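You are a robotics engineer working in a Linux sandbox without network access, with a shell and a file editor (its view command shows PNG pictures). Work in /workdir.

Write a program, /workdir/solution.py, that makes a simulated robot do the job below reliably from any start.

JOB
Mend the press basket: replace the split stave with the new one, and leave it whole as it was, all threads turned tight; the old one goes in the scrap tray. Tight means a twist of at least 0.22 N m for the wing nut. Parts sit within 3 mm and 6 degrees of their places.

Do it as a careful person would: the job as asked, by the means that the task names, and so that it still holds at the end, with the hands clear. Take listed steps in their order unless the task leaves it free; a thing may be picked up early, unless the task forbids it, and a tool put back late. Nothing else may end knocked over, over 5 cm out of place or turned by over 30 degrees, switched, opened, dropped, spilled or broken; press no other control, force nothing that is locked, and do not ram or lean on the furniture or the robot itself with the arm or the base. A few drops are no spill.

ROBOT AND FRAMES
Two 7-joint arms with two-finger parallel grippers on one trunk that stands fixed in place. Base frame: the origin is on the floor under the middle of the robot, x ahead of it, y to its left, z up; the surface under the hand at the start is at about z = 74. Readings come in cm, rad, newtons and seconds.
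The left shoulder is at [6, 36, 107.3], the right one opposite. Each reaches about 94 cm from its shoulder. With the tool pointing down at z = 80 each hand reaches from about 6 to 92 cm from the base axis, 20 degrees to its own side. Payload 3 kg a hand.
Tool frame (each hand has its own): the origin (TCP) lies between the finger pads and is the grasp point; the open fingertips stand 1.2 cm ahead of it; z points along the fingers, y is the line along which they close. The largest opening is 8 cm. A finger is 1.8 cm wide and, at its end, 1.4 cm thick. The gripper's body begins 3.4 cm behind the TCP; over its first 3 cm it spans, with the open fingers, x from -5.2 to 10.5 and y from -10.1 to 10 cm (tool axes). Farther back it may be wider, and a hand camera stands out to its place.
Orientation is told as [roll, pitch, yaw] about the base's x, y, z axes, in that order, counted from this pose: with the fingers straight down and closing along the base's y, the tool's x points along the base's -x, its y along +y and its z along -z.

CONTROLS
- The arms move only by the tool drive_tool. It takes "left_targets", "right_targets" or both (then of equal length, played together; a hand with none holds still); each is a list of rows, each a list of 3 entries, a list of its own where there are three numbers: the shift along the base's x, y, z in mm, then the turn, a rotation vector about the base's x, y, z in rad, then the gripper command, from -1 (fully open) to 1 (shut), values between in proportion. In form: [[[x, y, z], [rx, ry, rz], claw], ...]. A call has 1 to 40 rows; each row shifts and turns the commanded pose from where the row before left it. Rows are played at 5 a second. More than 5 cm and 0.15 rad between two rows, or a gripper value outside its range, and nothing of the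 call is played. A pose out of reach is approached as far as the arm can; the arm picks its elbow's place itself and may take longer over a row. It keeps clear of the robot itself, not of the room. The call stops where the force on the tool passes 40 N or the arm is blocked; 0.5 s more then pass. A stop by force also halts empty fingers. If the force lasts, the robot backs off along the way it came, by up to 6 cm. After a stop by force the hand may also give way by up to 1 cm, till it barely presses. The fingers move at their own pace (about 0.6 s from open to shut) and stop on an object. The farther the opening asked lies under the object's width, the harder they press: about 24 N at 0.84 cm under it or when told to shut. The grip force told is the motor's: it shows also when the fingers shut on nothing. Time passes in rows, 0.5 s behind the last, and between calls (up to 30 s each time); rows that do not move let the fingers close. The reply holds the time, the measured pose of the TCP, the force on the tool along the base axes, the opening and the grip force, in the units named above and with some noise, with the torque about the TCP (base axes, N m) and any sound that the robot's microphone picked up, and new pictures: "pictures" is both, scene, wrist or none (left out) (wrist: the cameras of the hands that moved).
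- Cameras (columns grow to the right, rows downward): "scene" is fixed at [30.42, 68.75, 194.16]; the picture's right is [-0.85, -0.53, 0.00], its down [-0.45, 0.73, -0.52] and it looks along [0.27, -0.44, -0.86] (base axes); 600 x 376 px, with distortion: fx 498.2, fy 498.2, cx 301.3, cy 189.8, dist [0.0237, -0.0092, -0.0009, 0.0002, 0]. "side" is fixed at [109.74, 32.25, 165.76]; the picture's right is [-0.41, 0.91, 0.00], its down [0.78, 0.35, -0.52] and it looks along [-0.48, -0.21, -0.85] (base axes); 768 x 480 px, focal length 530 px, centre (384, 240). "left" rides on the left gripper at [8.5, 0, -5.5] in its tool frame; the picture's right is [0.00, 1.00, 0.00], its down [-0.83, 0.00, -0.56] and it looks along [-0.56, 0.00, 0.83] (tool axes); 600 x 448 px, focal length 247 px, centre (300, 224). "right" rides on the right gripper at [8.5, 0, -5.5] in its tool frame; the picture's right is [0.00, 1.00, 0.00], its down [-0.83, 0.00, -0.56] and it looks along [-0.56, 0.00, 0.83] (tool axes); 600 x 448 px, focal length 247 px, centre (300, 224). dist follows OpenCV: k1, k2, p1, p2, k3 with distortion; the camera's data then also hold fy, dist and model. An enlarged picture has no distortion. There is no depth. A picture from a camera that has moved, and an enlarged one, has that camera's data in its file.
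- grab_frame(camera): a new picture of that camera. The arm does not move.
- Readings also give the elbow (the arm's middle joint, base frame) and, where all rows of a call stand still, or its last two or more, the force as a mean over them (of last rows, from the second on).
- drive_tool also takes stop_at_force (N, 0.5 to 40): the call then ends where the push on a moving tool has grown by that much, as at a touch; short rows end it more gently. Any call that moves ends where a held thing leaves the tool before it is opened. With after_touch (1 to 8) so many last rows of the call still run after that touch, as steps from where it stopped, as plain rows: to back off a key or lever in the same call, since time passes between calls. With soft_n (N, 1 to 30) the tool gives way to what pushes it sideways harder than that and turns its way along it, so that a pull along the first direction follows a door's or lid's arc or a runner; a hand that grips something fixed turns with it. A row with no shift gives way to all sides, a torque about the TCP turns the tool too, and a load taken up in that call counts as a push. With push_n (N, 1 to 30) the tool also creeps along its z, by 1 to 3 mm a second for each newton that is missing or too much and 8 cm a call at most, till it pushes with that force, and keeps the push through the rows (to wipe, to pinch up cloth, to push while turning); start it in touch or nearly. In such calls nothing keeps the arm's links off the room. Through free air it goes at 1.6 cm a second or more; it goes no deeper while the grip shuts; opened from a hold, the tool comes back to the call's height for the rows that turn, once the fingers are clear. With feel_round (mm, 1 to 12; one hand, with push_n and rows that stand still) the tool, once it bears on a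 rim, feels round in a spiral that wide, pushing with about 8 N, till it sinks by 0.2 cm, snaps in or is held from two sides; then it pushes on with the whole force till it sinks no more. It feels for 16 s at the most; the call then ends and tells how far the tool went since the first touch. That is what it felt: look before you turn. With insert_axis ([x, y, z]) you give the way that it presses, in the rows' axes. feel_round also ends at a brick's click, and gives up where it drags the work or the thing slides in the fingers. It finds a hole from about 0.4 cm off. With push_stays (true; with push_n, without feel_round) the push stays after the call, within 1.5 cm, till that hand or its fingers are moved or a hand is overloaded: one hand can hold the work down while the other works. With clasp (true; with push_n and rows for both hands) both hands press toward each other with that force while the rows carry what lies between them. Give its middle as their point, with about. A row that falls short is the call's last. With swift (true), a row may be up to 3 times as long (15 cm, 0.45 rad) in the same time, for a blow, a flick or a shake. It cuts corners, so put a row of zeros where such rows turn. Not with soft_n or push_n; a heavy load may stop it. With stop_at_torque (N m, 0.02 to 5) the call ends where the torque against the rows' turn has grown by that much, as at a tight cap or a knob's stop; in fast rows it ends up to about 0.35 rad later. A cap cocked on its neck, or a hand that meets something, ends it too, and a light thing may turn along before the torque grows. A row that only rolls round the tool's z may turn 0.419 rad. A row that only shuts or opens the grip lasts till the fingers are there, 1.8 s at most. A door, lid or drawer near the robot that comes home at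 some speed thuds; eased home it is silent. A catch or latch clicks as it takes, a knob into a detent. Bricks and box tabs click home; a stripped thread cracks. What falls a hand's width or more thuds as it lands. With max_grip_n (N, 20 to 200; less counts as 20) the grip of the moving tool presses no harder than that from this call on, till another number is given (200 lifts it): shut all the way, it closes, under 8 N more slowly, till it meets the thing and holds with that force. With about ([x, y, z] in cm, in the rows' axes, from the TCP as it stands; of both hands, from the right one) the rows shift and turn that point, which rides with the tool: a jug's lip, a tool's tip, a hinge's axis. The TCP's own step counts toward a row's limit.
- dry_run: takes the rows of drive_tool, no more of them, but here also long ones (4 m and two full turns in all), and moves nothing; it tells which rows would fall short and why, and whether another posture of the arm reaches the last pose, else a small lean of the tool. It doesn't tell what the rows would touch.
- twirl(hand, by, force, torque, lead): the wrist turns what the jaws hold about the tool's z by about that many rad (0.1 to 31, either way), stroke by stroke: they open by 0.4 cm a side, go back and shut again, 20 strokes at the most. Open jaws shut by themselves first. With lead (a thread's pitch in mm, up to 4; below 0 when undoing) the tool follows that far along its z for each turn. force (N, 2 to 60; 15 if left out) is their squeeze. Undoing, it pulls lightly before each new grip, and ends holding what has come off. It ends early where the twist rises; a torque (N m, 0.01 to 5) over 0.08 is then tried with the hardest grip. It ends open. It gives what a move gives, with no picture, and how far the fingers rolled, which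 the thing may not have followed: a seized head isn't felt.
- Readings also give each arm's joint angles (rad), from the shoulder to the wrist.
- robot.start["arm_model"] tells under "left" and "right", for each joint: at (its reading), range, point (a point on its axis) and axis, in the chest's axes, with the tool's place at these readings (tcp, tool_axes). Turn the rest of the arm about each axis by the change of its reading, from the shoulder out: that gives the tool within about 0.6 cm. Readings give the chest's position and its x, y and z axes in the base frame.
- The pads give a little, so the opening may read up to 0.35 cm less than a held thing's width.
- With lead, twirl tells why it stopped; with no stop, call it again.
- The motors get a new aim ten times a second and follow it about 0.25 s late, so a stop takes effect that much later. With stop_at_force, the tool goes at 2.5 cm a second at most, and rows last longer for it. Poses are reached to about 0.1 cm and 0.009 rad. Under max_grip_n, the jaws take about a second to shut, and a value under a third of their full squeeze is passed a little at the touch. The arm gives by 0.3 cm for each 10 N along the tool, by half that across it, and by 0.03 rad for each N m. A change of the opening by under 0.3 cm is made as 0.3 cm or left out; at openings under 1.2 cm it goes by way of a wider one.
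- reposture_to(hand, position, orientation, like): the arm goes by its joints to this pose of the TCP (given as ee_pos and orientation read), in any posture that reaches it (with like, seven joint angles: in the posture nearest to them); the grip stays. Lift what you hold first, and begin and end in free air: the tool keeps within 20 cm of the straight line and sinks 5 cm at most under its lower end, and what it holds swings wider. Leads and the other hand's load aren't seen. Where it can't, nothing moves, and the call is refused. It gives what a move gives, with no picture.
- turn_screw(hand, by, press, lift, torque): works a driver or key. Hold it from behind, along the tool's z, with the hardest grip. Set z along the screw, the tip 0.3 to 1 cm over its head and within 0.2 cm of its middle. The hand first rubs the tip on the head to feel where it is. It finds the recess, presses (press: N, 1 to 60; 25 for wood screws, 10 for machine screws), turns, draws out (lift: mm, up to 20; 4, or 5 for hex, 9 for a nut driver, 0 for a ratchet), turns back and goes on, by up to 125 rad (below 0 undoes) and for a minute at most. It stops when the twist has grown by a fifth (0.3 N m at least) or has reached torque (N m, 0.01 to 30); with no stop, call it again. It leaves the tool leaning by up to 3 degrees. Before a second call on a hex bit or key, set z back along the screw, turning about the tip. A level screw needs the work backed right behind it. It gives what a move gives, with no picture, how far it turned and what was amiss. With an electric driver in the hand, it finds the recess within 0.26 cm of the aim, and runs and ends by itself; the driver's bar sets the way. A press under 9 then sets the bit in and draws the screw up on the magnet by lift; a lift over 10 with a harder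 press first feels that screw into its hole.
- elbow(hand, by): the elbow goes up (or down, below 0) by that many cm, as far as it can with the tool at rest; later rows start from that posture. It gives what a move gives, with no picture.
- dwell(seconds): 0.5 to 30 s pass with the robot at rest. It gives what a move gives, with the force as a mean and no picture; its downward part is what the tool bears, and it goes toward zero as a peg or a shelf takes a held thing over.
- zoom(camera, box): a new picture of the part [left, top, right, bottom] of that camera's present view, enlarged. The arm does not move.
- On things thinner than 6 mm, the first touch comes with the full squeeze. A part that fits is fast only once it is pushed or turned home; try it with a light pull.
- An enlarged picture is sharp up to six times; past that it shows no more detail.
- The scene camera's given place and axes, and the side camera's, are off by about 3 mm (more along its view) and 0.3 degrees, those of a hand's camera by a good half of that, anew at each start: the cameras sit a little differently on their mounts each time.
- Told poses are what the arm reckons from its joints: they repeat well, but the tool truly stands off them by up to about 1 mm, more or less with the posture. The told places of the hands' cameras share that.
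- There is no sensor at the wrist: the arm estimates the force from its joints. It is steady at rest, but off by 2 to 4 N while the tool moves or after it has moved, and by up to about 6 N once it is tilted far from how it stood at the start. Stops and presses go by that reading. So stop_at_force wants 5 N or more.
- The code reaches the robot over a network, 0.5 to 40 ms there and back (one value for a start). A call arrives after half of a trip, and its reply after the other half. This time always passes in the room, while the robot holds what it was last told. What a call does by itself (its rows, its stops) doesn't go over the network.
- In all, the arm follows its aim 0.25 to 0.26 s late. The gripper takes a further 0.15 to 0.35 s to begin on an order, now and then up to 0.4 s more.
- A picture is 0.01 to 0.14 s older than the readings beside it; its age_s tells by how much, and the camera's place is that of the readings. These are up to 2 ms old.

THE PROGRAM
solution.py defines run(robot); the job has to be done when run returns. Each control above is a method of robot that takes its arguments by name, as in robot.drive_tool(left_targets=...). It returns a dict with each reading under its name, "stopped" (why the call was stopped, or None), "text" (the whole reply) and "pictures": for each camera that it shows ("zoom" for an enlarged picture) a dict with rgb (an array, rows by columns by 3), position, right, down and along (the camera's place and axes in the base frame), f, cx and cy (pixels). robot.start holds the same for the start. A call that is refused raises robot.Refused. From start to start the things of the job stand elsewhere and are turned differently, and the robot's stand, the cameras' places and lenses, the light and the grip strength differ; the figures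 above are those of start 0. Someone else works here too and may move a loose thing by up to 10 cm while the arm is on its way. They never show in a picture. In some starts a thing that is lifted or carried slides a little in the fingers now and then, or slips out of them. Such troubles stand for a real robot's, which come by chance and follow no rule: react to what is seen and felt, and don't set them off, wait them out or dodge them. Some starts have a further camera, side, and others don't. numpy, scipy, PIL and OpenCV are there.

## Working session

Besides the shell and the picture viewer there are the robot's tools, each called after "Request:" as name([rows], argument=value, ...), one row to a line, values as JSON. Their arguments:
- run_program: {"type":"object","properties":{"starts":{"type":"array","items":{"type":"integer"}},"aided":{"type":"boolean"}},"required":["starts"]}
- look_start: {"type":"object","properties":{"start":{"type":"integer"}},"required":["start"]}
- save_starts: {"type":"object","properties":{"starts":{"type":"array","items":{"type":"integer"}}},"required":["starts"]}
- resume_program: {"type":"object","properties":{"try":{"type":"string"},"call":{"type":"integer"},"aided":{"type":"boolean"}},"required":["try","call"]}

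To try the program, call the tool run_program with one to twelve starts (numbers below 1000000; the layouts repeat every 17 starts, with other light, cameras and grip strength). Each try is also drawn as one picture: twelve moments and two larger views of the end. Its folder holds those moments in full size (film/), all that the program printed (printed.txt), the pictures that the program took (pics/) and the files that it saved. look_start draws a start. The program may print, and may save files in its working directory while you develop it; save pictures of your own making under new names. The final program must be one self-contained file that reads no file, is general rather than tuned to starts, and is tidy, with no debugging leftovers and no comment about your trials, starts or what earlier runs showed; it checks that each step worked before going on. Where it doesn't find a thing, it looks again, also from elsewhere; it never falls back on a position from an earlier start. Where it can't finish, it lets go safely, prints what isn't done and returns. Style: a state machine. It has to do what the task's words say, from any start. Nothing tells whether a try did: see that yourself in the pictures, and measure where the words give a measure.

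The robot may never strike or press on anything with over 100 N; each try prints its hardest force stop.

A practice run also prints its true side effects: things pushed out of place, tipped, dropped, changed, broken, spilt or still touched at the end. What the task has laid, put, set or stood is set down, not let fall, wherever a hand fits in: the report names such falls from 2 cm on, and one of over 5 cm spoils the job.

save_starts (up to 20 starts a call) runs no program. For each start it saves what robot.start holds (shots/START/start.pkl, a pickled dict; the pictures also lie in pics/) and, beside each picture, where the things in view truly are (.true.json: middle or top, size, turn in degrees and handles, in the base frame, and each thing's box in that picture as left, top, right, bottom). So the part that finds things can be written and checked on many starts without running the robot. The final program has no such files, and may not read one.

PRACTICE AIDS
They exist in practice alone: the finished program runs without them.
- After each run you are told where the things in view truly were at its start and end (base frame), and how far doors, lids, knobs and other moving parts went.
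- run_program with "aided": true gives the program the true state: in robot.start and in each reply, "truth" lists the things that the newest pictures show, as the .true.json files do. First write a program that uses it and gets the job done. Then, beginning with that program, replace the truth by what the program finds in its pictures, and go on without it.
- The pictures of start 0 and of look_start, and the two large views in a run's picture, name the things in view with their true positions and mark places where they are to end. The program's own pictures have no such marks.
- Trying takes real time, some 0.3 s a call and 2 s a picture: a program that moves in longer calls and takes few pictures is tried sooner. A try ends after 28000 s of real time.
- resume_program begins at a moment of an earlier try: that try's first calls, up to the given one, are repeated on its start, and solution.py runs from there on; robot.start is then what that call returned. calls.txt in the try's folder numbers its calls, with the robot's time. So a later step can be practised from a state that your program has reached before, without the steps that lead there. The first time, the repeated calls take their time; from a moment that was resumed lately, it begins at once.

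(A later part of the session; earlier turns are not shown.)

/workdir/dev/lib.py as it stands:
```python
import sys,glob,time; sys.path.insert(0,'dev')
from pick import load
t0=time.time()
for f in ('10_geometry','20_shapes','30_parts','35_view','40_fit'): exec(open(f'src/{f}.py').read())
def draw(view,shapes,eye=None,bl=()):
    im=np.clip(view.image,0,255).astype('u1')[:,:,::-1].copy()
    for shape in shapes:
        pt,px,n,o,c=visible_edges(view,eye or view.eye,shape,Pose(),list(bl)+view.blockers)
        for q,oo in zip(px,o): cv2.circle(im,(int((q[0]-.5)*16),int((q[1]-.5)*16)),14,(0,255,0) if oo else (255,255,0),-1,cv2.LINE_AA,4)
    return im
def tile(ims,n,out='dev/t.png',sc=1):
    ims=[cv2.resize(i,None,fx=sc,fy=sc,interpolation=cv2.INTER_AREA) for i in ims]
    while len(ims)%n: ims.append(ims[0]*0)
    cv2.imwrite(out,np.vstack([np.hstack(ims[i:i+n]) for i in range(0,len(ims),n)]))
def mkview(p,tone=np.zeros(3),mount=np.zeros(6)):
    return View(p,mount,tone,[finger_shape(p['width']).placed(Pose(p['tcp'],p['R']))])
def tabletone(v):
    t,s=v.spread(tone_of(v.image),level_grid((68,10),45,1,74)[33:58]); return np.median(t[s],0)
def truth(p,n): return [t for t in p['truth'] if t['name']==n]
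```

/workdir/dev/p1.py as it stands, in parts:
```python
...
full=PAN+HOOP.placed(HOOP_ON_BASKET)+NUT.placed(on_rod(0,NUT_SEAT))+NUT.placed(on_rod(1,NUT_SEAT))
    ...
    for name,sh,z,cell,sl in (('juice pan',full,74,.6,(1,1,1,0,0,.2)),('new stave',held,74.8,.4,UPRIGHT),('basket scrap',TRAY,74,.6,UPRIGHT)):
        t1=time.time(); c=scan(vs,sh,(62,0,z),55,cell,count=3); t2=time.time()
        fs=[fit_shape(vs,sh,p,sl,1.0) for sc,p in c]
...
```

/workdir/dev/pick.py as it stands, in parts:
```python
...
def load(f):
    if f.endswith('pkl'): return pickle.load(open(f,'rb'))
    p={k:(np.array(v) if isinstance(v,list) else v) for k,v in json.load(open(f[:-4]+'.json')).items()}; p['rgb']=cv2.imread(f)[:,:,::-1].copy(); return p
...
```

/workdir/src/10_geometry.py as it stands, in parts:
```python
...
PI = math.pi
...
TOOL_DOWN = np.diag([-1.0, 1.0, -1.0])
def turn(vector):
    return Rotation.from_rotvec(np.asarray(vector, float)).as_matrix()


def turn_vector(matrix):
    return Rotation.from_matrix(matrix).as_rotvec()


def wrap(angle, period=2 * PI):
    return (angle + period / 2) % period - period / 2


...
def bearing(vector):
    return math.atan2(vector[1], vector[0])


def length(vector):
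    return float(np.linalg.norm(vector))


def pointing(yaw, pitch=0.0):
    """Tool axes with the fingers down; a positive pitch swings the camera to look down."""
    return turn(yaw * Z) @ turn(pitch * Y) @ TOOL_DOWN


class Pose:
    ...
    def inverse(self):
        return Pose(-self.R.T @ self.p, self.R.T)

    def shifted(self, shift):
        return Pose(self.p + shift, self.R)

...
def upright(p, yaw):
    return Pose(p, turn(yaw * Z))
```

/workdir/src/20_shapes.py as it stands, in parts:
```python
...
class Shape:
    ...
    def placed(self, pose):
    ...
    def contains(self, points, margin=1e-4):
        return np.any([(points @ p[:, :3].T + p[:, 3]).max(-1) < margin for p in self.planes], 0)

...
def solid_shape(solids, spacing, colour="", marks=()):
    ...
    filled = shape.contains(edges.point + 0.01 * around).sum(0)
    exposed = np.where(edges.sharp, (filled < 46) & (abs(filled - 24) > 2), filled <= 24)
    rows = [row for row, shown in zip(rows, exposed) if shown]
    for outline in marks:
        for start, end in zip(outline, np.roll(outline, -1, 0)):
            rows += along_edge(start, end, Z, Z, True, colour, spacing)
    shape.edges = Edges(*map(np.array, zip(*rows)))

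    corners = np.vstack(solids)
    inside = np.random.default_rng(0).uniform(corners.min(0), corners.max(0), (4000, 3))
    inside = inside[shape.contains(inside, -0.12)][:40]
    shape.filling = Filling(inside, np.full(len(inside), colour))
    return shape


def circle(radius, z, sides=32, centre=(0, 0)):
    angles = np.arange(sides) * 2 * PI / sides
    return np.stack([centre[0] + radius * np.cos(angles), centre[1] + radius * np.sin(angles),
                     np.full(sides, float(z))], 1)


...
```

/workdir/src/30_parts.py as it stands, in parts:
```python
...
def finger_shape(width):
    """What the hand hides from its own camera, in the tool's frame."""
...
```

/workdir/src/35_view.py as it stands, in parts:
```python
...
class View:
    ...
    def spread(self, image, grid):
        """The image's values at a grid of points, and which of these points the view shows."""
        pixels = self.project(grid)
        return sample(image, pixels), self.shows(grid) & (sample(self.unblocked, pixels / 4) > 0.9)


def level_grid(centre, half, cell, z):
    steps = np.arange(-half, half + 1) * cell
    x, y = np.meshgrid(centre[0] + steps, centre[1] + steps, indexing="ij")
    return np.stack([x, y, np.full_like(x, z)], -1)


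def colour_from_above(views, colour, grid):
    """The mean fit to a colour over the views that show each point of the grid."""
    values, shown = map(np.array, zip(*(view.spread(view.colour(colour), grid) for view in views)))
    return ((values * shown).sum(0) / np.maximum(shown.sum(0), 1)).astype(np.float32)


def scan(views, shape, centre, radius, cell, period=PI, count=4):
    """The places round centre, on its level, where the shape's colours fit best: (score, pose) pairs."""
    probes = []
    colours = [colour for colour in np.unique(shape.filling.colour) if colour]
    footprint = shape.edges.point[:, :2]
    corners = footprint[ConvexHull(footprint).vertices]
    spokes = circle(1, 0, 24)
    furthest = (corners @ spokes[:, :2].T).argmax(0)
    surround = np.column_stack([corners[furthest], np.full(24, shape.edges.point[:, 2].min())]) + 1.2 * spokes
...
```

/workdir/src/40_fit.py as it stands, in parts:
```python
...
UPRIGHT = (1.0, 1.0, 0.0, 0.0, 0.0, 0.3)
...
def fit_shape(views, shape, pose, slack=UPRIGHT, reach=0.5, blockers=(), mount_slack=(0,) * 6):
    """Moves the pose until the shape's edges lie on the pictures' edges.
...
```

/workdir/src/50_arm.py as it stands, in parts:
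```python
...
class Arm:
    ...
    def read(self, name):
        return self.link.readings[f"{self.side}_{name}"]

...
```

View /workdir/dev/t.png

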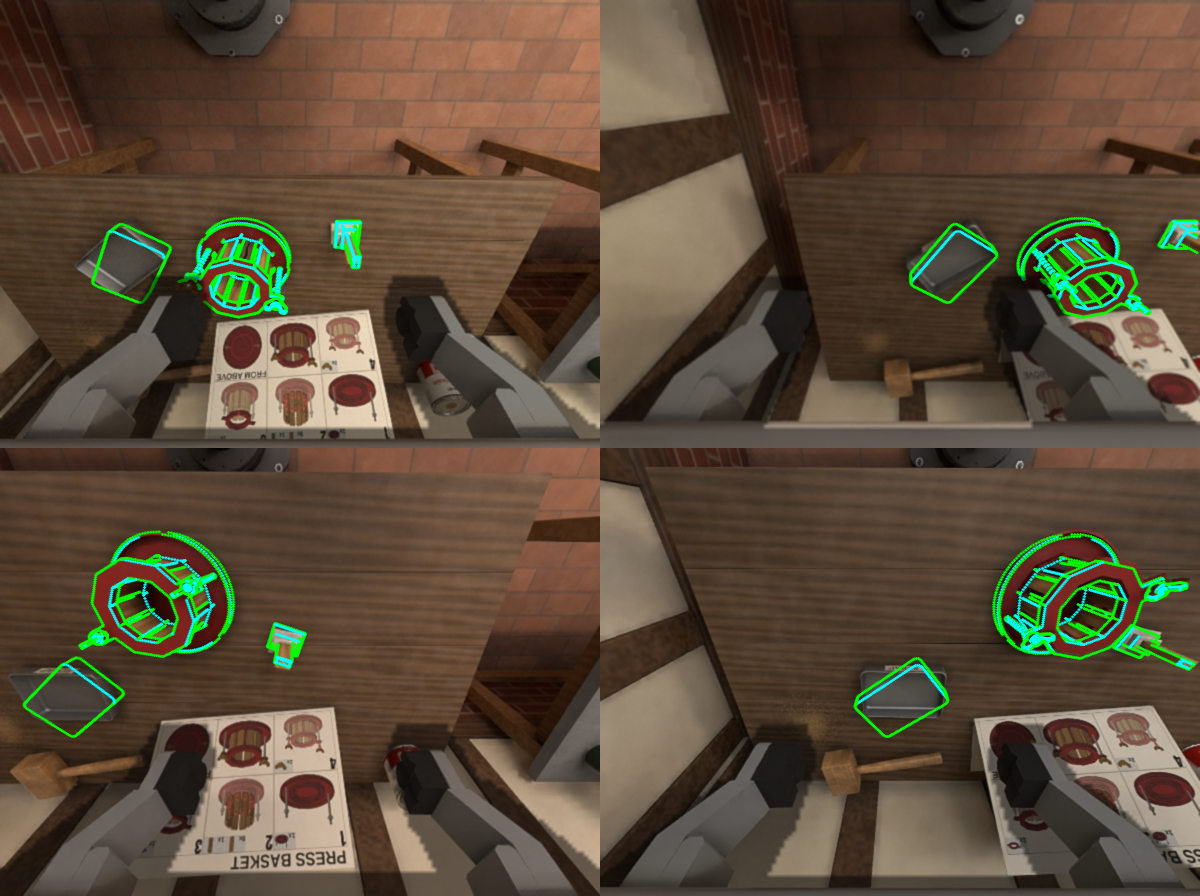

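View /workdir/dev/t2.png

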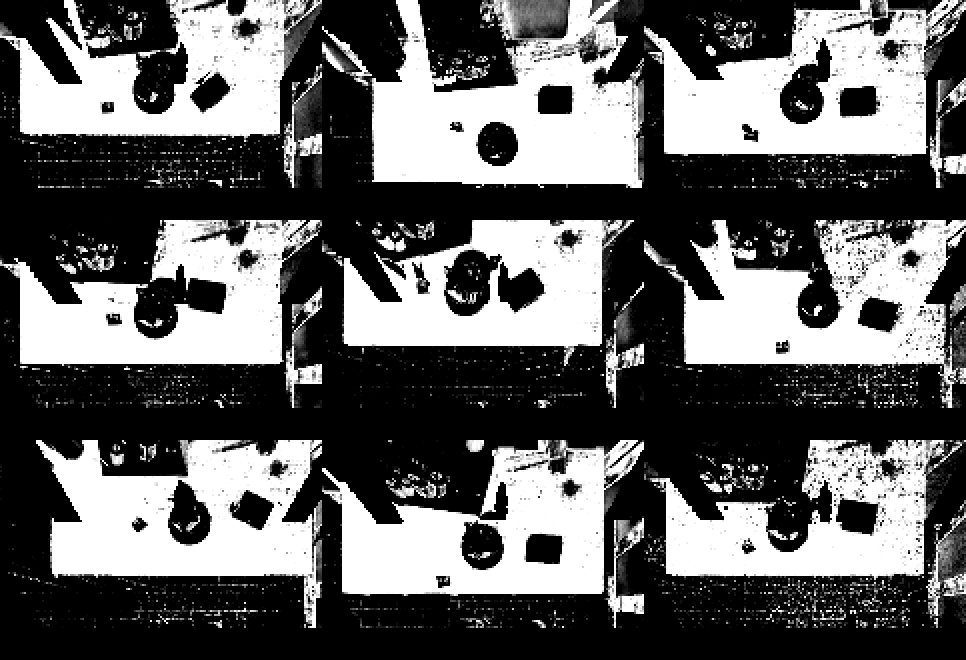

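```bash
cd /workdir; python - <<'E'
s=open('/workdir/src/20_shapes.py').read()
a=s.index("    corners = np.vstack(solids)"); b=s.index("    shape.filling =")
s=s[:a]+'''    # The filling lies just under the surface, wherever the shape has an edge.
    inside = edges.point[exposed] - 0.2 * (edges.face_a + edges.face_b)[exposed]
    inside = inside[shape.contains(inside)]
'''+s[b:]
open('/workdir/src/20_shapes.py','w').write(s)
s=open('/workdir/src/35_view.py').read()
s=s[:s.index("def scan(")]+'''def surround_of(points, gap, count=36):
    """Evenly spread points at this gap outside the footprint of the points."""
    corners = points[ConvexHull(points[:, :2]).vertices, :2]
    grown = (corners[:, None] + circle(gap, 0, 12)[:, :2]).reshape(-1, 2)
    path = grown[ConvexHull(grown).vertices]
    path = np.vstack([path, path[:1]])
    run = np.concatenate([[0], np.cumsum(np.linalg.norm(np.diff(path, axis=0), axis=1))])
    at = np.linspace(0, run[-1], count, endpoint=False)
    return np.column_stack([np.interp(at, run, path[:, 0]), np.interp(at, run, path[:, 1]),
                            np.full(count, points[:, 2].min())])


def scan(views, shape, centre, radius, count=3):
    """The places round centre, on its level, where the shape's colours fit best: (score, pose) pairs."""
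    surround = surround_of(shape.edges.point, 1.0)
    extent = np.linalg.norm(surround[:, :2], axis=1).max()
    cell = min(0.6, extent / 10)
    half, pad = math.ceil(radius / cell), math.ceil(extent / cell) + 1
    size = 2 * half + 1
    layers = {}

    def mean_fit(points, colour, yaw):
        total = np.zeros((size, size), np.float32)
        for i, j, k in np.rint(points @ turn(yaw * Z).T / cell).astype(int):
            if (colour, k) not in layers:
                grid = level_grid(centre, half + pad, cell, centre[2] + k * cell)
                layers[colour, k] = colour_from_above(views, colour, grid)
            total += layers[colour, k][pad + i:pad + i + size, pad + j:pad + j + size]
        return total / len(points)

    groups = {colour: shape.filling.point[shape.filling.colour == colour]
              for colour in np.unique(shape.filling.colour) if colour}
    groups = {colour: np.random.default_rng(0).permutation(points)[:80] for colour, points in groups.items()}
    lowest = min(groups, key=lambda colour: groups[colour][:, 2].min())
    yaws = np.arange(0, PI if shape.contains(shape.filling.point * [-1, -1, 1]).all() else 2 * PI, 1.6 * cell / extent)
    best, best_yaw = np.full((size, size), -1, np.float32), np.zeros((size, size))
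    for yaw in yaws:
        score = np.mean([mean_fit(points, colour, yaw) for colour, points in groups.items()], 0)
        score *= (1 - mean_fit(surround, lowest, yaw)) * (0.5 + 0.5 * mean_fit(surround, "table", yaw))
        best_yaw[score > best] = yaw
        best = np.maximum(best, score)
    grid, found = level_grid(centre, half, cell, centre[2]), []
    for _ in range(count):
        peak = np.unravel_index(best.argmax(), best.shape)
        found.append((float(best[peak]), upright(grid[peak], best_yaw[peak])))
        best[np.linalg.norm(grid - grid[peak], axis=2) < 0.6 * extent] = -1
    return found


'''
open('/workdir/src/35_view.py','w').write(s)
E
sed -i 's/scan(vs,sh,(62,0,z),55,cell,count=3)/scan(vs,sh,(62,0,z),55)/' dev/p1.py; python dev/p1.py
```

```text
build 0.6333105564117432
0 juice pan 0.3 0.3 [(0.28, 0.18, 48.8), (0.26, 0.23, 45.1), (0.26, 0.14, 32.1)] 73.46 -60.4
0 new stave 0.3 0.0 [(0.54, 0.72, 0.3), (0.35, 0.12, 76.3), (0.32, 0.12, 76.3)] 74.8 1.2
0 basket scrap 0.1 0.0 [(0.45, 0.78, 0.3), (0.34, 0.29, 8.1), (0.32, 0.49, 47.1)] 74.0 -0.2
1 juice pan 0.3 0.3 [(0.3, 0.18, 29.9), (0.29, 0.11, 28.9), (0.27, 0.15, 22.5)] 73.87 -58.7
1 new stave 0.3 0.0 [(0.45, 0.55, 0.1), (0.28, 0.13, 70.0), (0.24, 0.32, 4.0)] 74.8 -8.3
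1 basket scrap 0.1 0.0 [(0.39, 0.65, 0.4), (0.38, 0.42, 31.2), (0.34, 0.47, 56.6)] 74.0 0.3
2 juice pan 0.3 0.3 [(0.31, 0.09, 41.2), (0.3, 0.1, 31.9), (0.28, 0.2, 36.6)] 73.64 -17.2
2 new stave 0.3 0.0 [(0.68, 0.83, 0.4), (0.33, 0.09, 79.0), (0.29, 0.28, 3.3)] 74.8 0.4
2 basket scrap 0.1 0.0 [(0.41, 0.85, 0.2), (0.37, 0.32, 53.3), (0.34, 0.4, 50.3)] 74.0 0.0
3 juice pan 0.3 0.3 [(0.29, 0.13, 23.4), (0.27, 0.06, 44.3), (0.27, 0.2, 35.2)] 74.49 -67.5
3 new stave 0.3 0.0 [(0.5, 0.62, 0.3), (0.35, 0.12, 68.3), (0.3, 0.25, 2.6)] 74.8 1.3
3 basket scrap 0.1 0.0 [(0.37, 0.48, 37.5), (0.35, 0.81, 0.4), (0.33, 0.34, 51.3)] 74.0 -88.1
4 juice pan 0.3 0.3 [(0.29, 0.08, 38.2), (0.28, 0.1, 41.4), (0.27, 0.23, 34.4)] 74.26 27.7
4 new stave 0.3 0.0 [(0.39, 0.56, 0.6), (0.31, 0.38, 2.5), (0.31, 0.09, 71.0)] 74.8 -89.1
4 basket scrap 0.1 0.0 [(0.34, 0.2, 42.3), (0.34, 0.71, 0.6), (0.32, 0.15, 7.3)] 74.0 50.2
5 juice pan 0.3 0.3 [(0.31, 0.18, 25.9), (0.28, 0.14, 37.0), (0.28, 0.2, 46.9)] 73.98 68.9
5 new stave 0.3 0.0 [(0.56, 0.71, 0.2), (0.33, 0.16, 75.9), (0.26, 0.22, 59.8)] 74.8 0.3
5 basket scrap 0.1 0.0 [(0.39, 0.84, 0.6), (0.35, 0.49, 57.2), (0.33, 0.25, 70.9)] 74.0 -1.0
6 juice pan 0.3 0.3 [(0.32, 0.13, 27.7), (0.31, 0.16, 28.9), (0.31, 0.24, 35.6)] 74.08 -13.3
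6 new stave 0.3 0.0 [(0.47, 0.79, 0.2), (0.26, 0.23, 34.6), (0.26, 0.14, 71.0)] 74.8 0.5
6 basket scrap 0.1 0.0 [(0.38, 0.83, 0.5), (0.37, 0.38, 47.2), (0.36, 0.27, 80.9)] 74.0 0.2
7 juice pan 0.3 0.3 [(0.3, 0.08, 38.7), (0.29, 0.75, 0.2), (0.28, 0.06, 47.1)] 74.27 -1.5
7 new stave 0.3 0.0 [(0.59, 0.71, 0.1), (0.34, 0.12, 76.4), (0.26, 0.11, 79.5)] 74.8 -1.4
7 basket scrap 0.1 0.0 [(0.41, 0.86, 0.5), (0.39, 0.37, 57.2), (0.39, 0.52, 44.4)] 74.0 0.0
8 juice pan 0.3 0.3 [(0.25, 0.22, 25.8), (0.24, 0.13, 43.8), (0.24, 0.12, 46.5)] 74.23 -87.6
8 new stave 0.3 0.0 [(0.52, 0.64, 0.3), (0.34, 0.31, 2.7), (0.31, 0.16, 75.8)] 74.8 -0.7
8 basket scrap 0.1 0.0 [(0.34, 0.73, 0.5), (0.31, 0.38, 45.9), (0.29, 0.13, 12.8)] 74.0 -0.1[ WARN:0@10.405] global loadsave.cpp:1063 imwrite_ Unsupported depth image for selected encoder is fallbacked to CV_8U.
```

```bash
cd /workdir; python - <<'E'
s=open('/workdir/src/20_shapes.py').read()
a=s.index("    # The filling lies"); b=s.index("    shape.filling =")
s=s[:a]+'''    # The filling lies under the edges, as deep as the part's thickness allows.
    point, inward = edges.point[exposed], -(edges.face_a + edges.face_b)[exposed]
    inward /= np.linalg.norm(inward, axis=1)[:, None]
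    inside = point + inward * np.where(shape.contains(point + 0.8 * inward, -0.3), 0.8, 0.25)[:, None]
    inside = inside[shape.contains(inside)]
'''+s[b:]
open('/workdir/src/20_shapes.py','w').write(s)
s=open('/workdir/src/35_view.py').read()
a=s.index("def colour_from_above"); b=s.index("def surround_of")
s=s[:a]+'''def colour_from_above(views, colour, grid, combine):
    """The fit to a colour at each point of the grid, combined over the views that show it."""
    values, shown = map(np.array, zip(*(view.spread(view.colour(colour), grid) for view in views)))
    return combine(np.ma.masked_array(values, ~shown), 0).filled(0).astype(np.float32)


'''+s[b:]
s=s.replace("def mean_fit(points, colour, yaw):","def mean_fit(points, colour, yaw, combine):").replace("if (colour, k) not in layers","if (colour, k, combine) not in layers").replace("layers[colour, k]","layers[colour, k, combine]").replace("colour_from_above(views, colour, grid)\n            total","colour_from_above(views, colour, grid, combine)\n            total")
s=s.replace('''        score = np.mean([mean_fit(points, colour, yaw) for colour, points in groups.items()], 0)
        score *= (1 - mean_fit(surround, lowest, yaw)) * (0.5 + 0.5 * mean_fit(surround, "table", yaw))
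''','''        fits = {colour: mean_fit(points, colour, yaw, np.mean) for colour, points in groups.items()}
        score = np.maximum(fits[lowest] - mean_fit(surround, lowest, yaw, np.min), 0)
        score *= (0.5 + 0.5 * np.mean(list(fits.values()), 0)) * (0.25 + 0.75 * mean_fit(surround, "table", yaw, np.max))
''')
open('/workdir/src/35_view.py','w').write(s)
E
python dev/p1.py 2>&1 | cut -c1-120
```

```text
[ WARN:0@11.130] global loadsave.cpp:1063 imwrite_ Unsupported depth image for selected encoder is fallbacked to CV_8U.
build 0.6593165397644043
0 juice pan 0.3 0.3 [(0.37, 0.53, 0.2), (0.2, 0.2, 8.6), (0.18, 0.21, 48.0)] 74.11 -72.5
0 new stave 0.3 0.0 [(0.41, 0.72, 0.2), (0.34, 0.26, 28.8), (0.29, 0.22, 42.5)] 74.8 1.5
0 basket scrap 0.1 0.0 [(0.76, 0.74, 0.4), (0.31, 0.31, 65.5), (0.3, 0.45, 57.0)] 74.0 -0.6
1 juice pan 0.3 0.3 [(0.52, 0.57, 0.1), (0.18, 0.2, 6.9), (0.17, 0.15, 7.5)] 74.32 -2.5
1 new stave 0.3 0.0 [(0.34, 0.44, 0.4), (0.31, 0.15, 39.9), (0.31, 0.13, 35.9)] 74.8 -75.1
1 basket scrap 0.1 0.0 [(0.61, 0.53, 1.9), (0.41, 0.47, 56.6), (0.34, 0.24, 65.7)] 74.0 4.3
2 juice pan 0.3 0.3 [(0.39, 0.74, 0.2), (0.21, 0.2, 10.0), (0.18, 0.18, 10.3)] 73.64 0.2
2 new stave 0.3 0.0 [(0.45, 0.83, 0.4), (0.25, 0.28, 40.3), (0.23, 0.32, 45.0)] 74.8 0.4
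2 basket scrap 0.1 0.0 [(0.57, 0.84, 0.2), (0.34, 0.32, 53.3), (0.32, 0.38, 61.9)] 74.0 -0.1
3 juice pan 0.3 0.3 [(0.38, 0.68, 0.4), (0.18, 0.2, 10.5), (0.17, 0.19, 9.3)] 73.5 -0.7
3 new stave 0.3 0.0 [(0.44, 0.63, 0.3), (0.27, 0.25, 20.1), (0.23, 0.28, 24.1)] 74.8 1.3
3 basket scrap 0.1 0.0 [(0.36, 0.81, 0.4), (0.32, 0.37, 52.1), (0.28, 0.4, 39.5)] 74.0 0.2
4 juice pan 0.3 0.3 [(0.29, 0.68, 0.3), (0.23, 0.24, 10.9), (0.17, 0.23, 13.3)] 74.18 -0.1
4 new stave 0.3 0.0 [(0.36, 0.46, 0.7), (0.22, 0.3, 19.0), (0.21, 0.34, 31.8)] 74.8 -60.2
4 basket scrap 0.1 0.0 [(0.36, 0.71, 0.6), (0.3, 0.25, 50.7), (0.28, 0.46, 55.9)] 74.0 -2.2
5 juice pan 0.3 0.3 [(0.2, 0.5, 0.6), (0.18, 0.23, 10.6), (0.15, 0.2, 53.9)] 73.82 -76.3
5 new stave 0.3 0.0 [(0.38, 0.72, 0.2), (0.32, 0.28, 46.8), (0.27, 0.29, 42.4)] 74.8 0.4
5 basket scrap 0.1 0.0 [(0.57, 0.84, 0.6), (0.27, 0.49, 55.9), (0.27, 0.24, 69.4)] 74.0 -0.6
6 juice pan 0.3 0.3 [(0.2, 0.23, 11.1), (0.18, 0.5, 0.3), (0.16, 0.19, 33.3)] 74.08 -65.0
6 new stave 0.3 0.0 [(0.37, 0.79, 0.2), (0.29, 0.29, 31.8), (0.25, 0.35, 39.4)] 74.8 0.5
6 basket scrap 0.1 0.0 [(0.47, 0.83, 0.5), (0.31, 0.38, 47.2), (0.27, 0.43, 57.4)] 74.0 0.2
7 juice pan 0.3 0.3 [(0.42, 0.57, 0.2), (0.21, 0.22, 10.2), (0.21, 0.2, 10.5)] 74.02 71.5
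7 new stave 0.3 0.0 [(0.43, 0.7, 0.1), (0.25, 0.25, 40.7), (0.24, 0.23, 36.1)] 74.8 -1.4
7 basket scrap 0.1 0.0 [(0.61, 0.77, 0.6), (0.33, 0.47, 46.0), (0.32, 0.37, 57.2)] 74.0 2.0
8 juice pan 0.3 0.3 [(0.32, 0.41, 0.9), (0.21, 0.23, 10.5), (0.17, 0.21, 11.2)] 73.63 76.5
8 new stave 0.3 0.0 [(0.43, 0.49, 0.7), (0.34, 0.35, 2.9), (0.26, 0.3, 25.9)] 74.8 -89.0
8 basket scrap 0.1 0.0 [(0.36, 0.75, 0.4), (0.27, 0.4, 67.6), (0.24, 0.28, 58.2)] 74.0 -0.0
```

```bash
cd /workdir; cat dev/e3.py; cat dev/e4.py | head -20; grep -h "stopped\|stop" runs/007_start7/log.txt | head -3 | cut -c1-420; grep -h "dry\|fall short\|reach" runs/008_start8/log.txt | head -5 | cut -c1-900;  grep -h -A3 "^spare" runs/008_start7/log.txt | cut -c1-700
```

```text
def claw(w): return float(np.clip(1-w/4.0,-1,1))
def run(robot):
    b=Bot(robot)
    pan=things(robot.start,'juice pan')[0]; c=np.array(pan['centre']); yaw=math.radians(pan['yaw']+90)
    h='left'
    nut=np.array(max(things(robot.start,'wing nut'),key=lambda t:t['centre'][1])['centre'])
    b.go(h,[nut[0],nut[1],100],down(yaw)); 
    b.go(h,[nut[0],nut[1],97],down(yaw-math.pi/2),claw=claw(5.6)); b.go(h,[nut[0],nut[1],95],down(yaw-math.pi+1e-3))
    z=87.3
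    for i in range(30):
        b.go(h,[nut[0],nut[1],z],down(yaw-math.pi)); 
        if i==0: b.go(h,[nut[0],nut[1],z],down(yaw-math.pi)); b.show('at',h)
        b.grip(h,0); 
        if i<2: b.show('grip',h)
        rows=[[[0,0,0.625/8],[0,0,math.pi/8],1.0]]*8+[[[0,0,0],[0,0,0],1.0]]*2
        r=b.call('drive_tool',left_targets=rows); z+=0.0625
        f0=b.force(h); p0=b.pos(h); T=r[h+'_torque']
        r=b.call('drive_tool',left_targets=[[[0,0,1.0],[0,0,0],1.0]]*2+[[[0,0,0],[0,0,0],1.0]]*2)
        f1=b.force(h); p1=b.pos(h)
        r=b.call('grab_frame',camera=h)
        t=max(things(r,'wing nut'),key=lambda t:t['centre'][1])
        print(i,b.last['time_s'],p0,f0,T[2],'| dF',(f1-f0).round(1),'dz',round(p1[2]-p0[2],2),t['centre'],t['yaw'],t['tilt'],things(r,'juice pan')[0]['centre'],b.last['text'].split('chest axes')[1].split('\n')[1:])
        if i>3 and f1[2]-f0[2]>-1.5: break
        b.call('drive_tool',left_targets=[[[0,0,-2.0],[0,0,0],1.0]])
        b.grip(h,5.6)
        rows=[[[0,0,0],[0,0,-math.pi/8],b.claw[h]]]*8
        b.call('drive_tool',left_targets=rows)
    zoomat(b,h,b.pos(h),2.5)
    b.go(h,b.pos(h)+[0,0,1.0]); b.show('up',h)
    r=zoomat(b,h,b.pos(h)-[0,0,1],2.5); tr(r,'wing nut','juice pan')
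def claw(w): return float(np.clip(1-w/4.0,-1,1))
def run(robot):
    b=Bot(robot); h='left'; b.claw[h]=1.0
    b.last=robot.dwell(seconds=0.5)
    Z=[[0,0,0],[0,0,0],1.0]
    def st(tag):
        r=b.call('grab_frame',camera=h); t=max(things(r,'wing nut'),key=lambda t:t['centre'][1]); r=b.last
        print(tag,r['time_s'],r[h+'_ee_pos'],r[h+'_orientation'],'F',r[h+'_force'],'T',r[h+'_torque'],t['centre'],t['yaw'],t['tilt'],r['stopped'],r['text'].split('chest axes')[1].split('\n')[1:])
    st('s')
    for i in range(8):
        b.call('drive_tool',left_targets=[[[0,0,-2.0 if i<5 else -1.0],[0,0,0],1.0],Z,Z]); st('dn%d'%i)
    for i in range(2):
        b.call('drive_tool',left_targets=[Z,Z]); st('z')
    for i in range(4):
        b.call('drive_tool',left_targets=[[[0,0,-0.15],[0,0,-math.pi/8],1.0]]*2+[Z,Z]); st('turn')
    for i in range(4):
        b.call('drive_tool',left_targets=[[[0,0,1.0],[0,0,0],1.0],Z,Z]); st('up')
    zoomat(b,h,b.pos(h)-[0,0,1],2.5)
#4 touch l t 137.8 [62.02, 44.95, 75.89] [0.005, 0.0, 0.005] F [-2.0, -0.7, 0.9] T [0.06, -0.21, -0.05] w 4.13 38.6 q7 -0.319 stopped in row 11 (left hand): the force on the tool changed by as much as was asked; the commanded pose now lies on the row's line, as far along as the tool got ["stopped in row 11 (left hand): the force on the tool changed by as much as was asked; the commanded pose now lies on the row's lin
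#22 touch l t 215.0 [67.93, 45.11, 75.98] [-0.005, -0.005, 0.0] F [-0.4, -0.5, -0.5] T [0.08, -0.03, 0.0] w 4.13 38.9 q7 -0.361 stopped in row 11 (left hand): the force on the tool changed by as much as was asked; the commanded pose now lies on the row's line, as far along as the tool got ["stopped in row 11 (left hand): the force on the tool changed by as much as was asked; the commanded pose now lies on the row's l
#48 touch l t 248.1 [61.98, 58.08, 75.23] [0.002, 0.003, -1.66] F [-0.7, 0.4, -2.4] T [-0.02, 0.0, -0.05] w 2.27 38.5 q7 -2.279 stopped in row 14 (left hand): the force on the tool changed by as much as was asked; the commanded pose now lies on the row's line, as far along as the tool got ["stopped in row 14 (left hand): the force on the tool changed by as much as was asked; the commanded pose now lies on the row's l
left hand would fall short: row 14, 15, 16, 18 (row 14: the arm is stretched; short by 2.0 cm and 0.087 rad; no clear posture reaches the last pose from here; it does with the tool turned by [-0.07, -0.401, 0.332] rad about the base axes) {'stopped': None, 'left hand would fall short': 'row 14, 15, 16, 18 (row 14: the arm is stretched; short by 2.0 cm and 0.087 rad; no clear posture reaches the last pose from here; it does with the tool turned by [-0.07, -0.401, 0.332] rad about the base axes)', 'pictures': {}}
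#25 l t 31.4 [71.84, 0.3, 99.87] [0.0, 0.489, 0.655] F [-0.8, -1.6, -0.5] T 0.03 w 1.19 q7 1.122   ['left hand out of reach, approached as far as the arm can: row 14 (row 14: the arm is stretched; short by 2.0 cm and 0.087 rad)', "left joints allow a turn about the tool's z of: [4.887, -0.873]"]
#26 l t 32.4 [72.65, -2.95, 96.36] [-0.005, 0.532, 0.815] F [-1.2, -0.1, 0.5] T -0.18 w 1.19 q7 1.276   ['left hand out of reach, approached as far as the arm can: row 2 (row 2: the arm is stretched; short by 3.0 cm and 0.087 rad)', "left joints allow a turn about the tool's z of: [5.061, -0.698]"]
#35 l t 41.1 [72.82, -0.32, 91.4] [0.143, 0.306, 0.881] F [-0.5, -0.4, -0.4] T -0.15 w 1.19 q7 1.321   ['left hand out of reach, approached as far as the arm can: row 3 (row 3: the arm is stretched; short by 0.4 cm and 0.035 rad)', "left joints allow a turn about the tool's z of: [5.061, -0.698]"]
#37 l t 42.1 [72.63, -0.16, 90.97] [0.159, 0.277, 0.887] F [-1.2, -1.3, -0.5] T 0.03 w 1.19 q7 1.335   ['left hand out of reach, approached as far as the arm can: row 2 (row 2: the arm is stretched; short by 0.4 cm and 0.035 rad)', "left joints allow a turn about the tool's z of: [5.061, -0.698]"]
spare 9.595248903580433 7.6421570123565346 3.0724983623505757
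every row is in reach {'stopped': None, 'every row is in reach': '', 'pictures': {}}
#25 l t 32.8 [60.83, -18.5, 100.1] [-0.002, 0.703, 1.492] F [-0.8, -0.1, -0.2] T 0.07 w 1.19 q7 1.843   ["left joints allow a turn about the tool's z of: [6.283, -0.349]"]
#26 l t 34.6 [60.62, -18.79, 83.12] [-0.002, 0.7, 1.506] F [-0.9, -1.2, -1.0] T -0.01 w 1.19 q7 1.702   ["left joints allow a turn about the tool's z of: [6.109, -0.524]"]
```

```bash
cd /workdir; cat >> src/40_fit.py <<'E'
def best_fit(views, shape, poses, slack=UPRIGHT, reach=0.5, blockers=()):
    """Fits from each of the poses, and refines the one that the pictures bear out best."""
    fits = [fit_shape(views, shape, pose, slack, reach, blockers) for pose in poses]
    best = max(fits, key=lambda fit: fit.support * min(1, fit.count / 20))
    return fit_shape(views, shape, best.pose, slack, reach / 2, blockers)


def turned_copies(pose, count=5):
    return [Pose(pose.p, turn(k * PI / count * Z) @ pose.R) for k in range(count)]


def identify(views, shape, rest, centre, radius, slack=UPRIGHT, blockers=()):
    """Fits of the shape, resting as given, at the likeliest places round centre; the best comes first."""
    fits = []
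    for score, place in scan(views, shape.placed(rest), centre, radius):
        if score > 0.08:
            rough = fit_shape(views, shape, place * rest, slack, 1.0, blockers).pose
            fits.append(best_fit(views, shape, turned_copies(rough), slack, 1.0, blockers))
    return sorted(fits, key=lambda fit: -fit.support)


E
cat > src/50_arm.py <<'E'
# --------------------------------------------------------------------------------------
# Arms
# --------------------------------------------------------------------------------------
class Trouble(Exception):
    """A step did not work out."""


class Slipped(Trouble):
    """The held thing left the fingers."""


class Link:
    """The robot, with its newest readings."""

    def __init__(self, robot):
        self.robot = robot
        self.readings = robot.start

    def call(self, control, **arguments):
        try:
            reply = getattr(self.robot, control)(**arguments)
        except self.robot.Refused as refusal:
            raise Trouble(f"{control} was refused: {refusal}") from refusal
        if "left_ee_pos" in reply:
            self.readings = reply
        return reply


class Arm:
    """One hand with its camera. Moves are collected as rows and then played."""
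    UPPER_ARM, FOREARM, WRIST_HEIGHT, WRIST_OFFSET = 32.7, 39.2, 20.7, 8.8
    CAMERA = Pose((8.5, 0, -5.5), np.array([[0, -0.827, -0.562], [1, 0, 0], [0, -0.562, 0.827]]))
    FOCAL, PICTURE = 247.0, np.array([600, 448])

    def __init__(self, link, side):
        self.link, self.side = link, side
        start = link.robot.start
        model = start["arm_model"][side]
        self.shoulder = np.array(start["chest position"]) + np.array(model["point"][1]) @ np.array(start["chest axes"])
        self.roll_middle = float(np.mean(model["range"][6]))
        self.goal = self.pose
        self.claw = -1.0
        self.rows = []
        self.load = None          # the part in the fingers
        self.hold = None          # its pose in the tool's frame
        self.hold_width = 0.0
        self.mount = np.zeros(6)  # how the camera sits, against its told place
        self.calibrated = False
        self.table_tone = np.zeros(3)

    # Readings and reach
    def read(self, name):
        return self.link.readings[f"{self.side}_{name}"]

    @property
    def pose(self):
        return Pose(self.read("ee_pos"), Rotation.from_euler("xyz", self.read("orientation")).as_matrix() @ TOOL_DOWN)

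    @property
    def twist(self):
        return float(self.read("torque")[2])

    @property
    def width(self):
        return float(self.read("grip_width"))

    def heading(self, point):
        return bearing(point - self.shoulder)

    def wrist(self, pose):
        """Where the wrist would be at this pose, from the shoulder."""
        axis = pose.R[:, 2]
        span = pose.p - self.WRIST_HEIGHT * axis - self.shoulder
        return span - self.WRIST_OFFSET * unit(span - (span @ axis) * axis)

    def spare_reach(self, pose):
        """How many cm the arm has left when the tool is at this pose."""
        return self.UPPER_ARM + self.FOREARM - length(self.wrist(pose))

    def wrist_turn(self, pose):
        """About how far the last joint would stand from the middle of its range, anticlockwise."""
        span = length(self.wrist(pose))
        along = unit(self.wrist(pose))
        cosine = min(1, (self.FOREARM ** 2 + span ** 2 - self.UPPER_ARM ** 2) / (2 * self.FOREARM * span))
        forearm = cosine * along - math.sqrt(1 - cosine ** 2) * unit(Z - along[2] * along)
        return wrap(-math.atan2(forearm @ pose.R[:, 1], -forearm @ pose.R[:, 0]) - self.roll_middle)

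    def facing(self, point, yaw, wrist_turn=0.0):
        """Fingers down at the point, with this yaw or its opposite, whichever suits the wrist."""
        poses = [Pose(point, pointing(yaw + half)) for half in (0, PI)]
        return min(poses, key=lambda pose: abs(self.wrist_turn(pose) - wrist_turn))

    # Rows
    def step(self, shift=(0, 0, 0), rotation=(0, 0, 0), pace=4.0, turn_pace=0.14):
        shift, rotation = np.array(shift, float), np.array(rotation, float)
        count = max(1, math.ceil(max(length(shift) / pace, length(rotation) / turn_pace) - 1e-9))
        self.rows += [[(10 * shift / count).tolist(), (rotation / count).tolist(), self.claw]] * count
        self.goal = Pose(self.goal.p + shift, turn(rotation) @ self.goal.R)
        return self

    def roll(self, angle, turn_pace=0.4):
        """Turns about the tool's axis, anticlockwise as seen from the wrist."""
        return self.step(rotation=-angle * self.goal.R[:, 2], turn_pace=turn_pace)

    def rest(self, rows=1):
        for _ in range(rows):
            self.step()
        return self

    def jaws(self, width):
        self.claw = float(np.clip(1 - width / 4, -1, 1))
        return self.rest()

    def move(self, pose, pace=4.0):
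        """A straight line to the pose, turning the way round that the wrist allows."""
        start = self.goal
        swing = self.wrist_turn(pose) - self.wrist_turn(start) + wrap(self.heading(pose.p) - self.heading(start.p))
        x, y, z, w = Rotation.from_matrix(pose.R @ start.R.T).as_quat()
        swing += wrap(2 * math.atan2(z, w) - swing)
        lean = turn_vector(turn(-swing * Z) @ pose.R @ start.R.T)
        count = max(1, math.ceil(max(length(pose.p - start.p) / pace, math.hypot(swing, length(lean)) / 0.135)))
        for share in np.arange(1, count + 1) / count:
            R = turn(share * swing * Z) @ turn(share * lean) @ start.R
            self.step((pose.p - start.p) / count, turn_vector(R @ self.goal.R.T), 4.9, 0.149)
        return self

    def play(self, **stops):
        """Plays the collected rows; tells whether one of the stops cut them short."""
        rows, self.rows = self.rows, []
        stopped = None
        while rows and not stopped:
            stopped = self.link.call("drive_tool", **{f"{self.side}_targets": rows[:40]}, **stops)["stopped"]
            rows = rows[40:]
        miss = self.goal.inverse() * self.pose
        short = length(miss.p) > 0.8 or length(turn_vector(miss.R)) > 0.08
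        if stopped or short:
            self.goal = self.pose
        if self.load and self.width < self.hold_width - 0.7:
            raise Slipped(f"the {self.load.name} slipped out of the fingers")
        if stopped and not stops:
            raise Trouble(f"the {self.side} arm was {stopped}")
        if short and not stopped:
            raise Trouble(f"the {self.side} arm fell short of its pose")
        return bool(stopped)

    # Skills
    def travel(self, pose, clear_z):
        """Goes to the pose, keeping the fingers and their load above clear_z on the way across."""
        if self.spare_reach(pose) < 0:
            raise Trouble(f"a pose is out of the {self.side} arm's reach")
        if length((pose.p - self.goal.p)[:2]) > 2.5:
            hang = length(self.hold.p) + 1 if self.load and self.load.long else 2.0
            for point in (self.goal.p, pose.p):
                over = np.append(point[:2], max(point[2], clear_z + hang))
                if length(over - self.goal.p) > 0.1:
                    self.move(Pose(over, pose.R if point is pose.p else self.goal.R))
        self.move(pose).rest().play()
        self.goal = self.pose

    def look(self, point=None, span=None):
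        """A view from the hand; enlarged, if asked, to about span cm round the point."""
        tool = self.pose
        share = 1.0
        if span:
            seen = (tool * self.CAMERA).inverse()(point)
            share = float(np.clip(span * self.FOCAL / seen[2] / self.PICTURE[1], 1 / 6, 1))
        if share > 0.9:
            reply = self.link.call("grab_frame", camera=self.side)
        else:
            half = share * self.PICTURE / 2
            middle = np.clip(self.PICTURE / 2 + self.FOCAL * seen[:2] / seen[2], half, self.PICTURE - half)
            reply = self.link.call("zoom", camera=self.side, box=[round(v) for v in (*(middle - half), *(middle + half))])
        blockers = [finger_shape(self.width).placed(tool)]
        if self.load:
            blockers.append(self.load.shape.placed(tool * self.hold))
        return View(next(iter(reply["pictures"].values())), self.mount, self.table_tone, blockers)

    def pinch(self, pose, width, what):
        """Comes down on the pose from above with open jaws, and shuts them on something this wide."""
        self.move(Pose(np.append(pose.p[:2], self.goal.p[2]), pose.R)).play()
        if self.move(pose, pace=0.5).play(stop_at_force=9):
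            raise Trouble(f"the fingers met something on the way to the {what}")
        self.jaws(0).rest().play()
        if abs(self.width - width) > 0.4:
            raise Trouble(f"the fingers did not shut properly on the {what}")

    def carry(self, part):
        self.load, self.hold, self.hold_width = part, self.pose.inverse() * part.pose, self.width

    def check_hold(self):
        """Measures how the load sits in the fingers."""
        part, tool = self.load, self.pose
        expected = tool * self.hold
        view = self.look(expected(part.middle), part.span)
        view.blockers = view.blockers[:1]
        fit = fit_shape([view], part.shape, expected, part.play_in_hand, 0.5)
        if fit.support < 0.45:
            shifts = [a * tool.R[:, 0] + b * tool.R[:, 2] for a in (-0.5, 0, 0.5) for b in (0, 0.6)]
            tries = [tool * Pose(R=turn(swing * Y)) * tool.inverse() * expected.shifted(shift)
                     for shift in shifts for swing in (-0.25, 0, 0.25)]
            fit = best_fit([view], part.shape, tries, part.play_in_hand, 0.6)
        if fit.support < 0.35:
            return False
        self.hold = tool.inverse() * fit.pose
        return True

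    def tool_for(self, pose):
        """The tool's pose that puts the load at this pose."""
        return pose * self.hold.inverse()

    def lower(self, pose, force=6, beyond=0.7):
        """Lowers the load to the pose until it bears; gives how much higher than that it stopped."""
        goal = self.tool_for(pose)
        self.move(Pose(np.append(goal.p[:2], self.goal.p[2]), goal.R)).play()
        touched = self.goal.p[2] > goal.p[2] + 1.2 and self.move(goal.shifted(0.8 * Z), 0.5).play(stop_at_force=force + 2)
        touched = touched or self.move(goal.shifted(-beyond * Z), 0.2).play(stop_at_force=force)
        return self.pose.p[2] - goal.p[2] if touched else -beyond

    def release(self, rise=4.5):
        """Opens the jaws a little and draws them straight up."""
        if self.load:
            self.load.pose = self.pose * self.hold
        self.load = None
        self.jaws(min(8.0, self.width + 1.6)).rest().step(rise * Z, pace=1.5).play()


E
python - <<'E'
s=open('/workdir/src/10_geometry.py').read()
s=s.replace('''def pointing(''','''def unit(vector):
    return vector / max(length(vector), 1e-9)


def pointing(''')
open('/workdir/src/10_geometry.py','w').write(s)
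E
python - <<'E'
import pickle
for s in (0,5):
  d=pickle.load(open(f'/workdir/shots/{s}/start.pkl','rb'))
  for h in('left','right'):
    m=d['arm_model'][h]; print(m['range'][6],m['axis'][6],d[h+'_joint angles'],d[h+'_ee_pos'])
E
```

```text
[-3.64774, 2.07694] [-0.0018, 0.0006, 1.0] [0.033, -0.531, 0.009, 2.494, 0.005, 1.176, 0.04] [44.52, 34.31, 110.97]
[-3.64774, 2.07694] [-0.0003, 0.0007, -1.0] [0.255, 0.258, 0.072, 1.649, -0.019, 1.234, 0.33] [66.6, -16.05, 110.16]
[-3.64774, 2.07694] [-0.0001, -0.0001, 1.0] [0.058, -0.045, 0.009, 2.11, 0.0, 1.077, 0.068] [59.19, 32.44, 107.62]
[-3.64774, 2.07694] [0.0005, -0.0005, -1.0] [0.251, -0.202, 0.12, 2.342, 0.028, 1.002, 0.354] [50.06, -18.57, 105.46]
```

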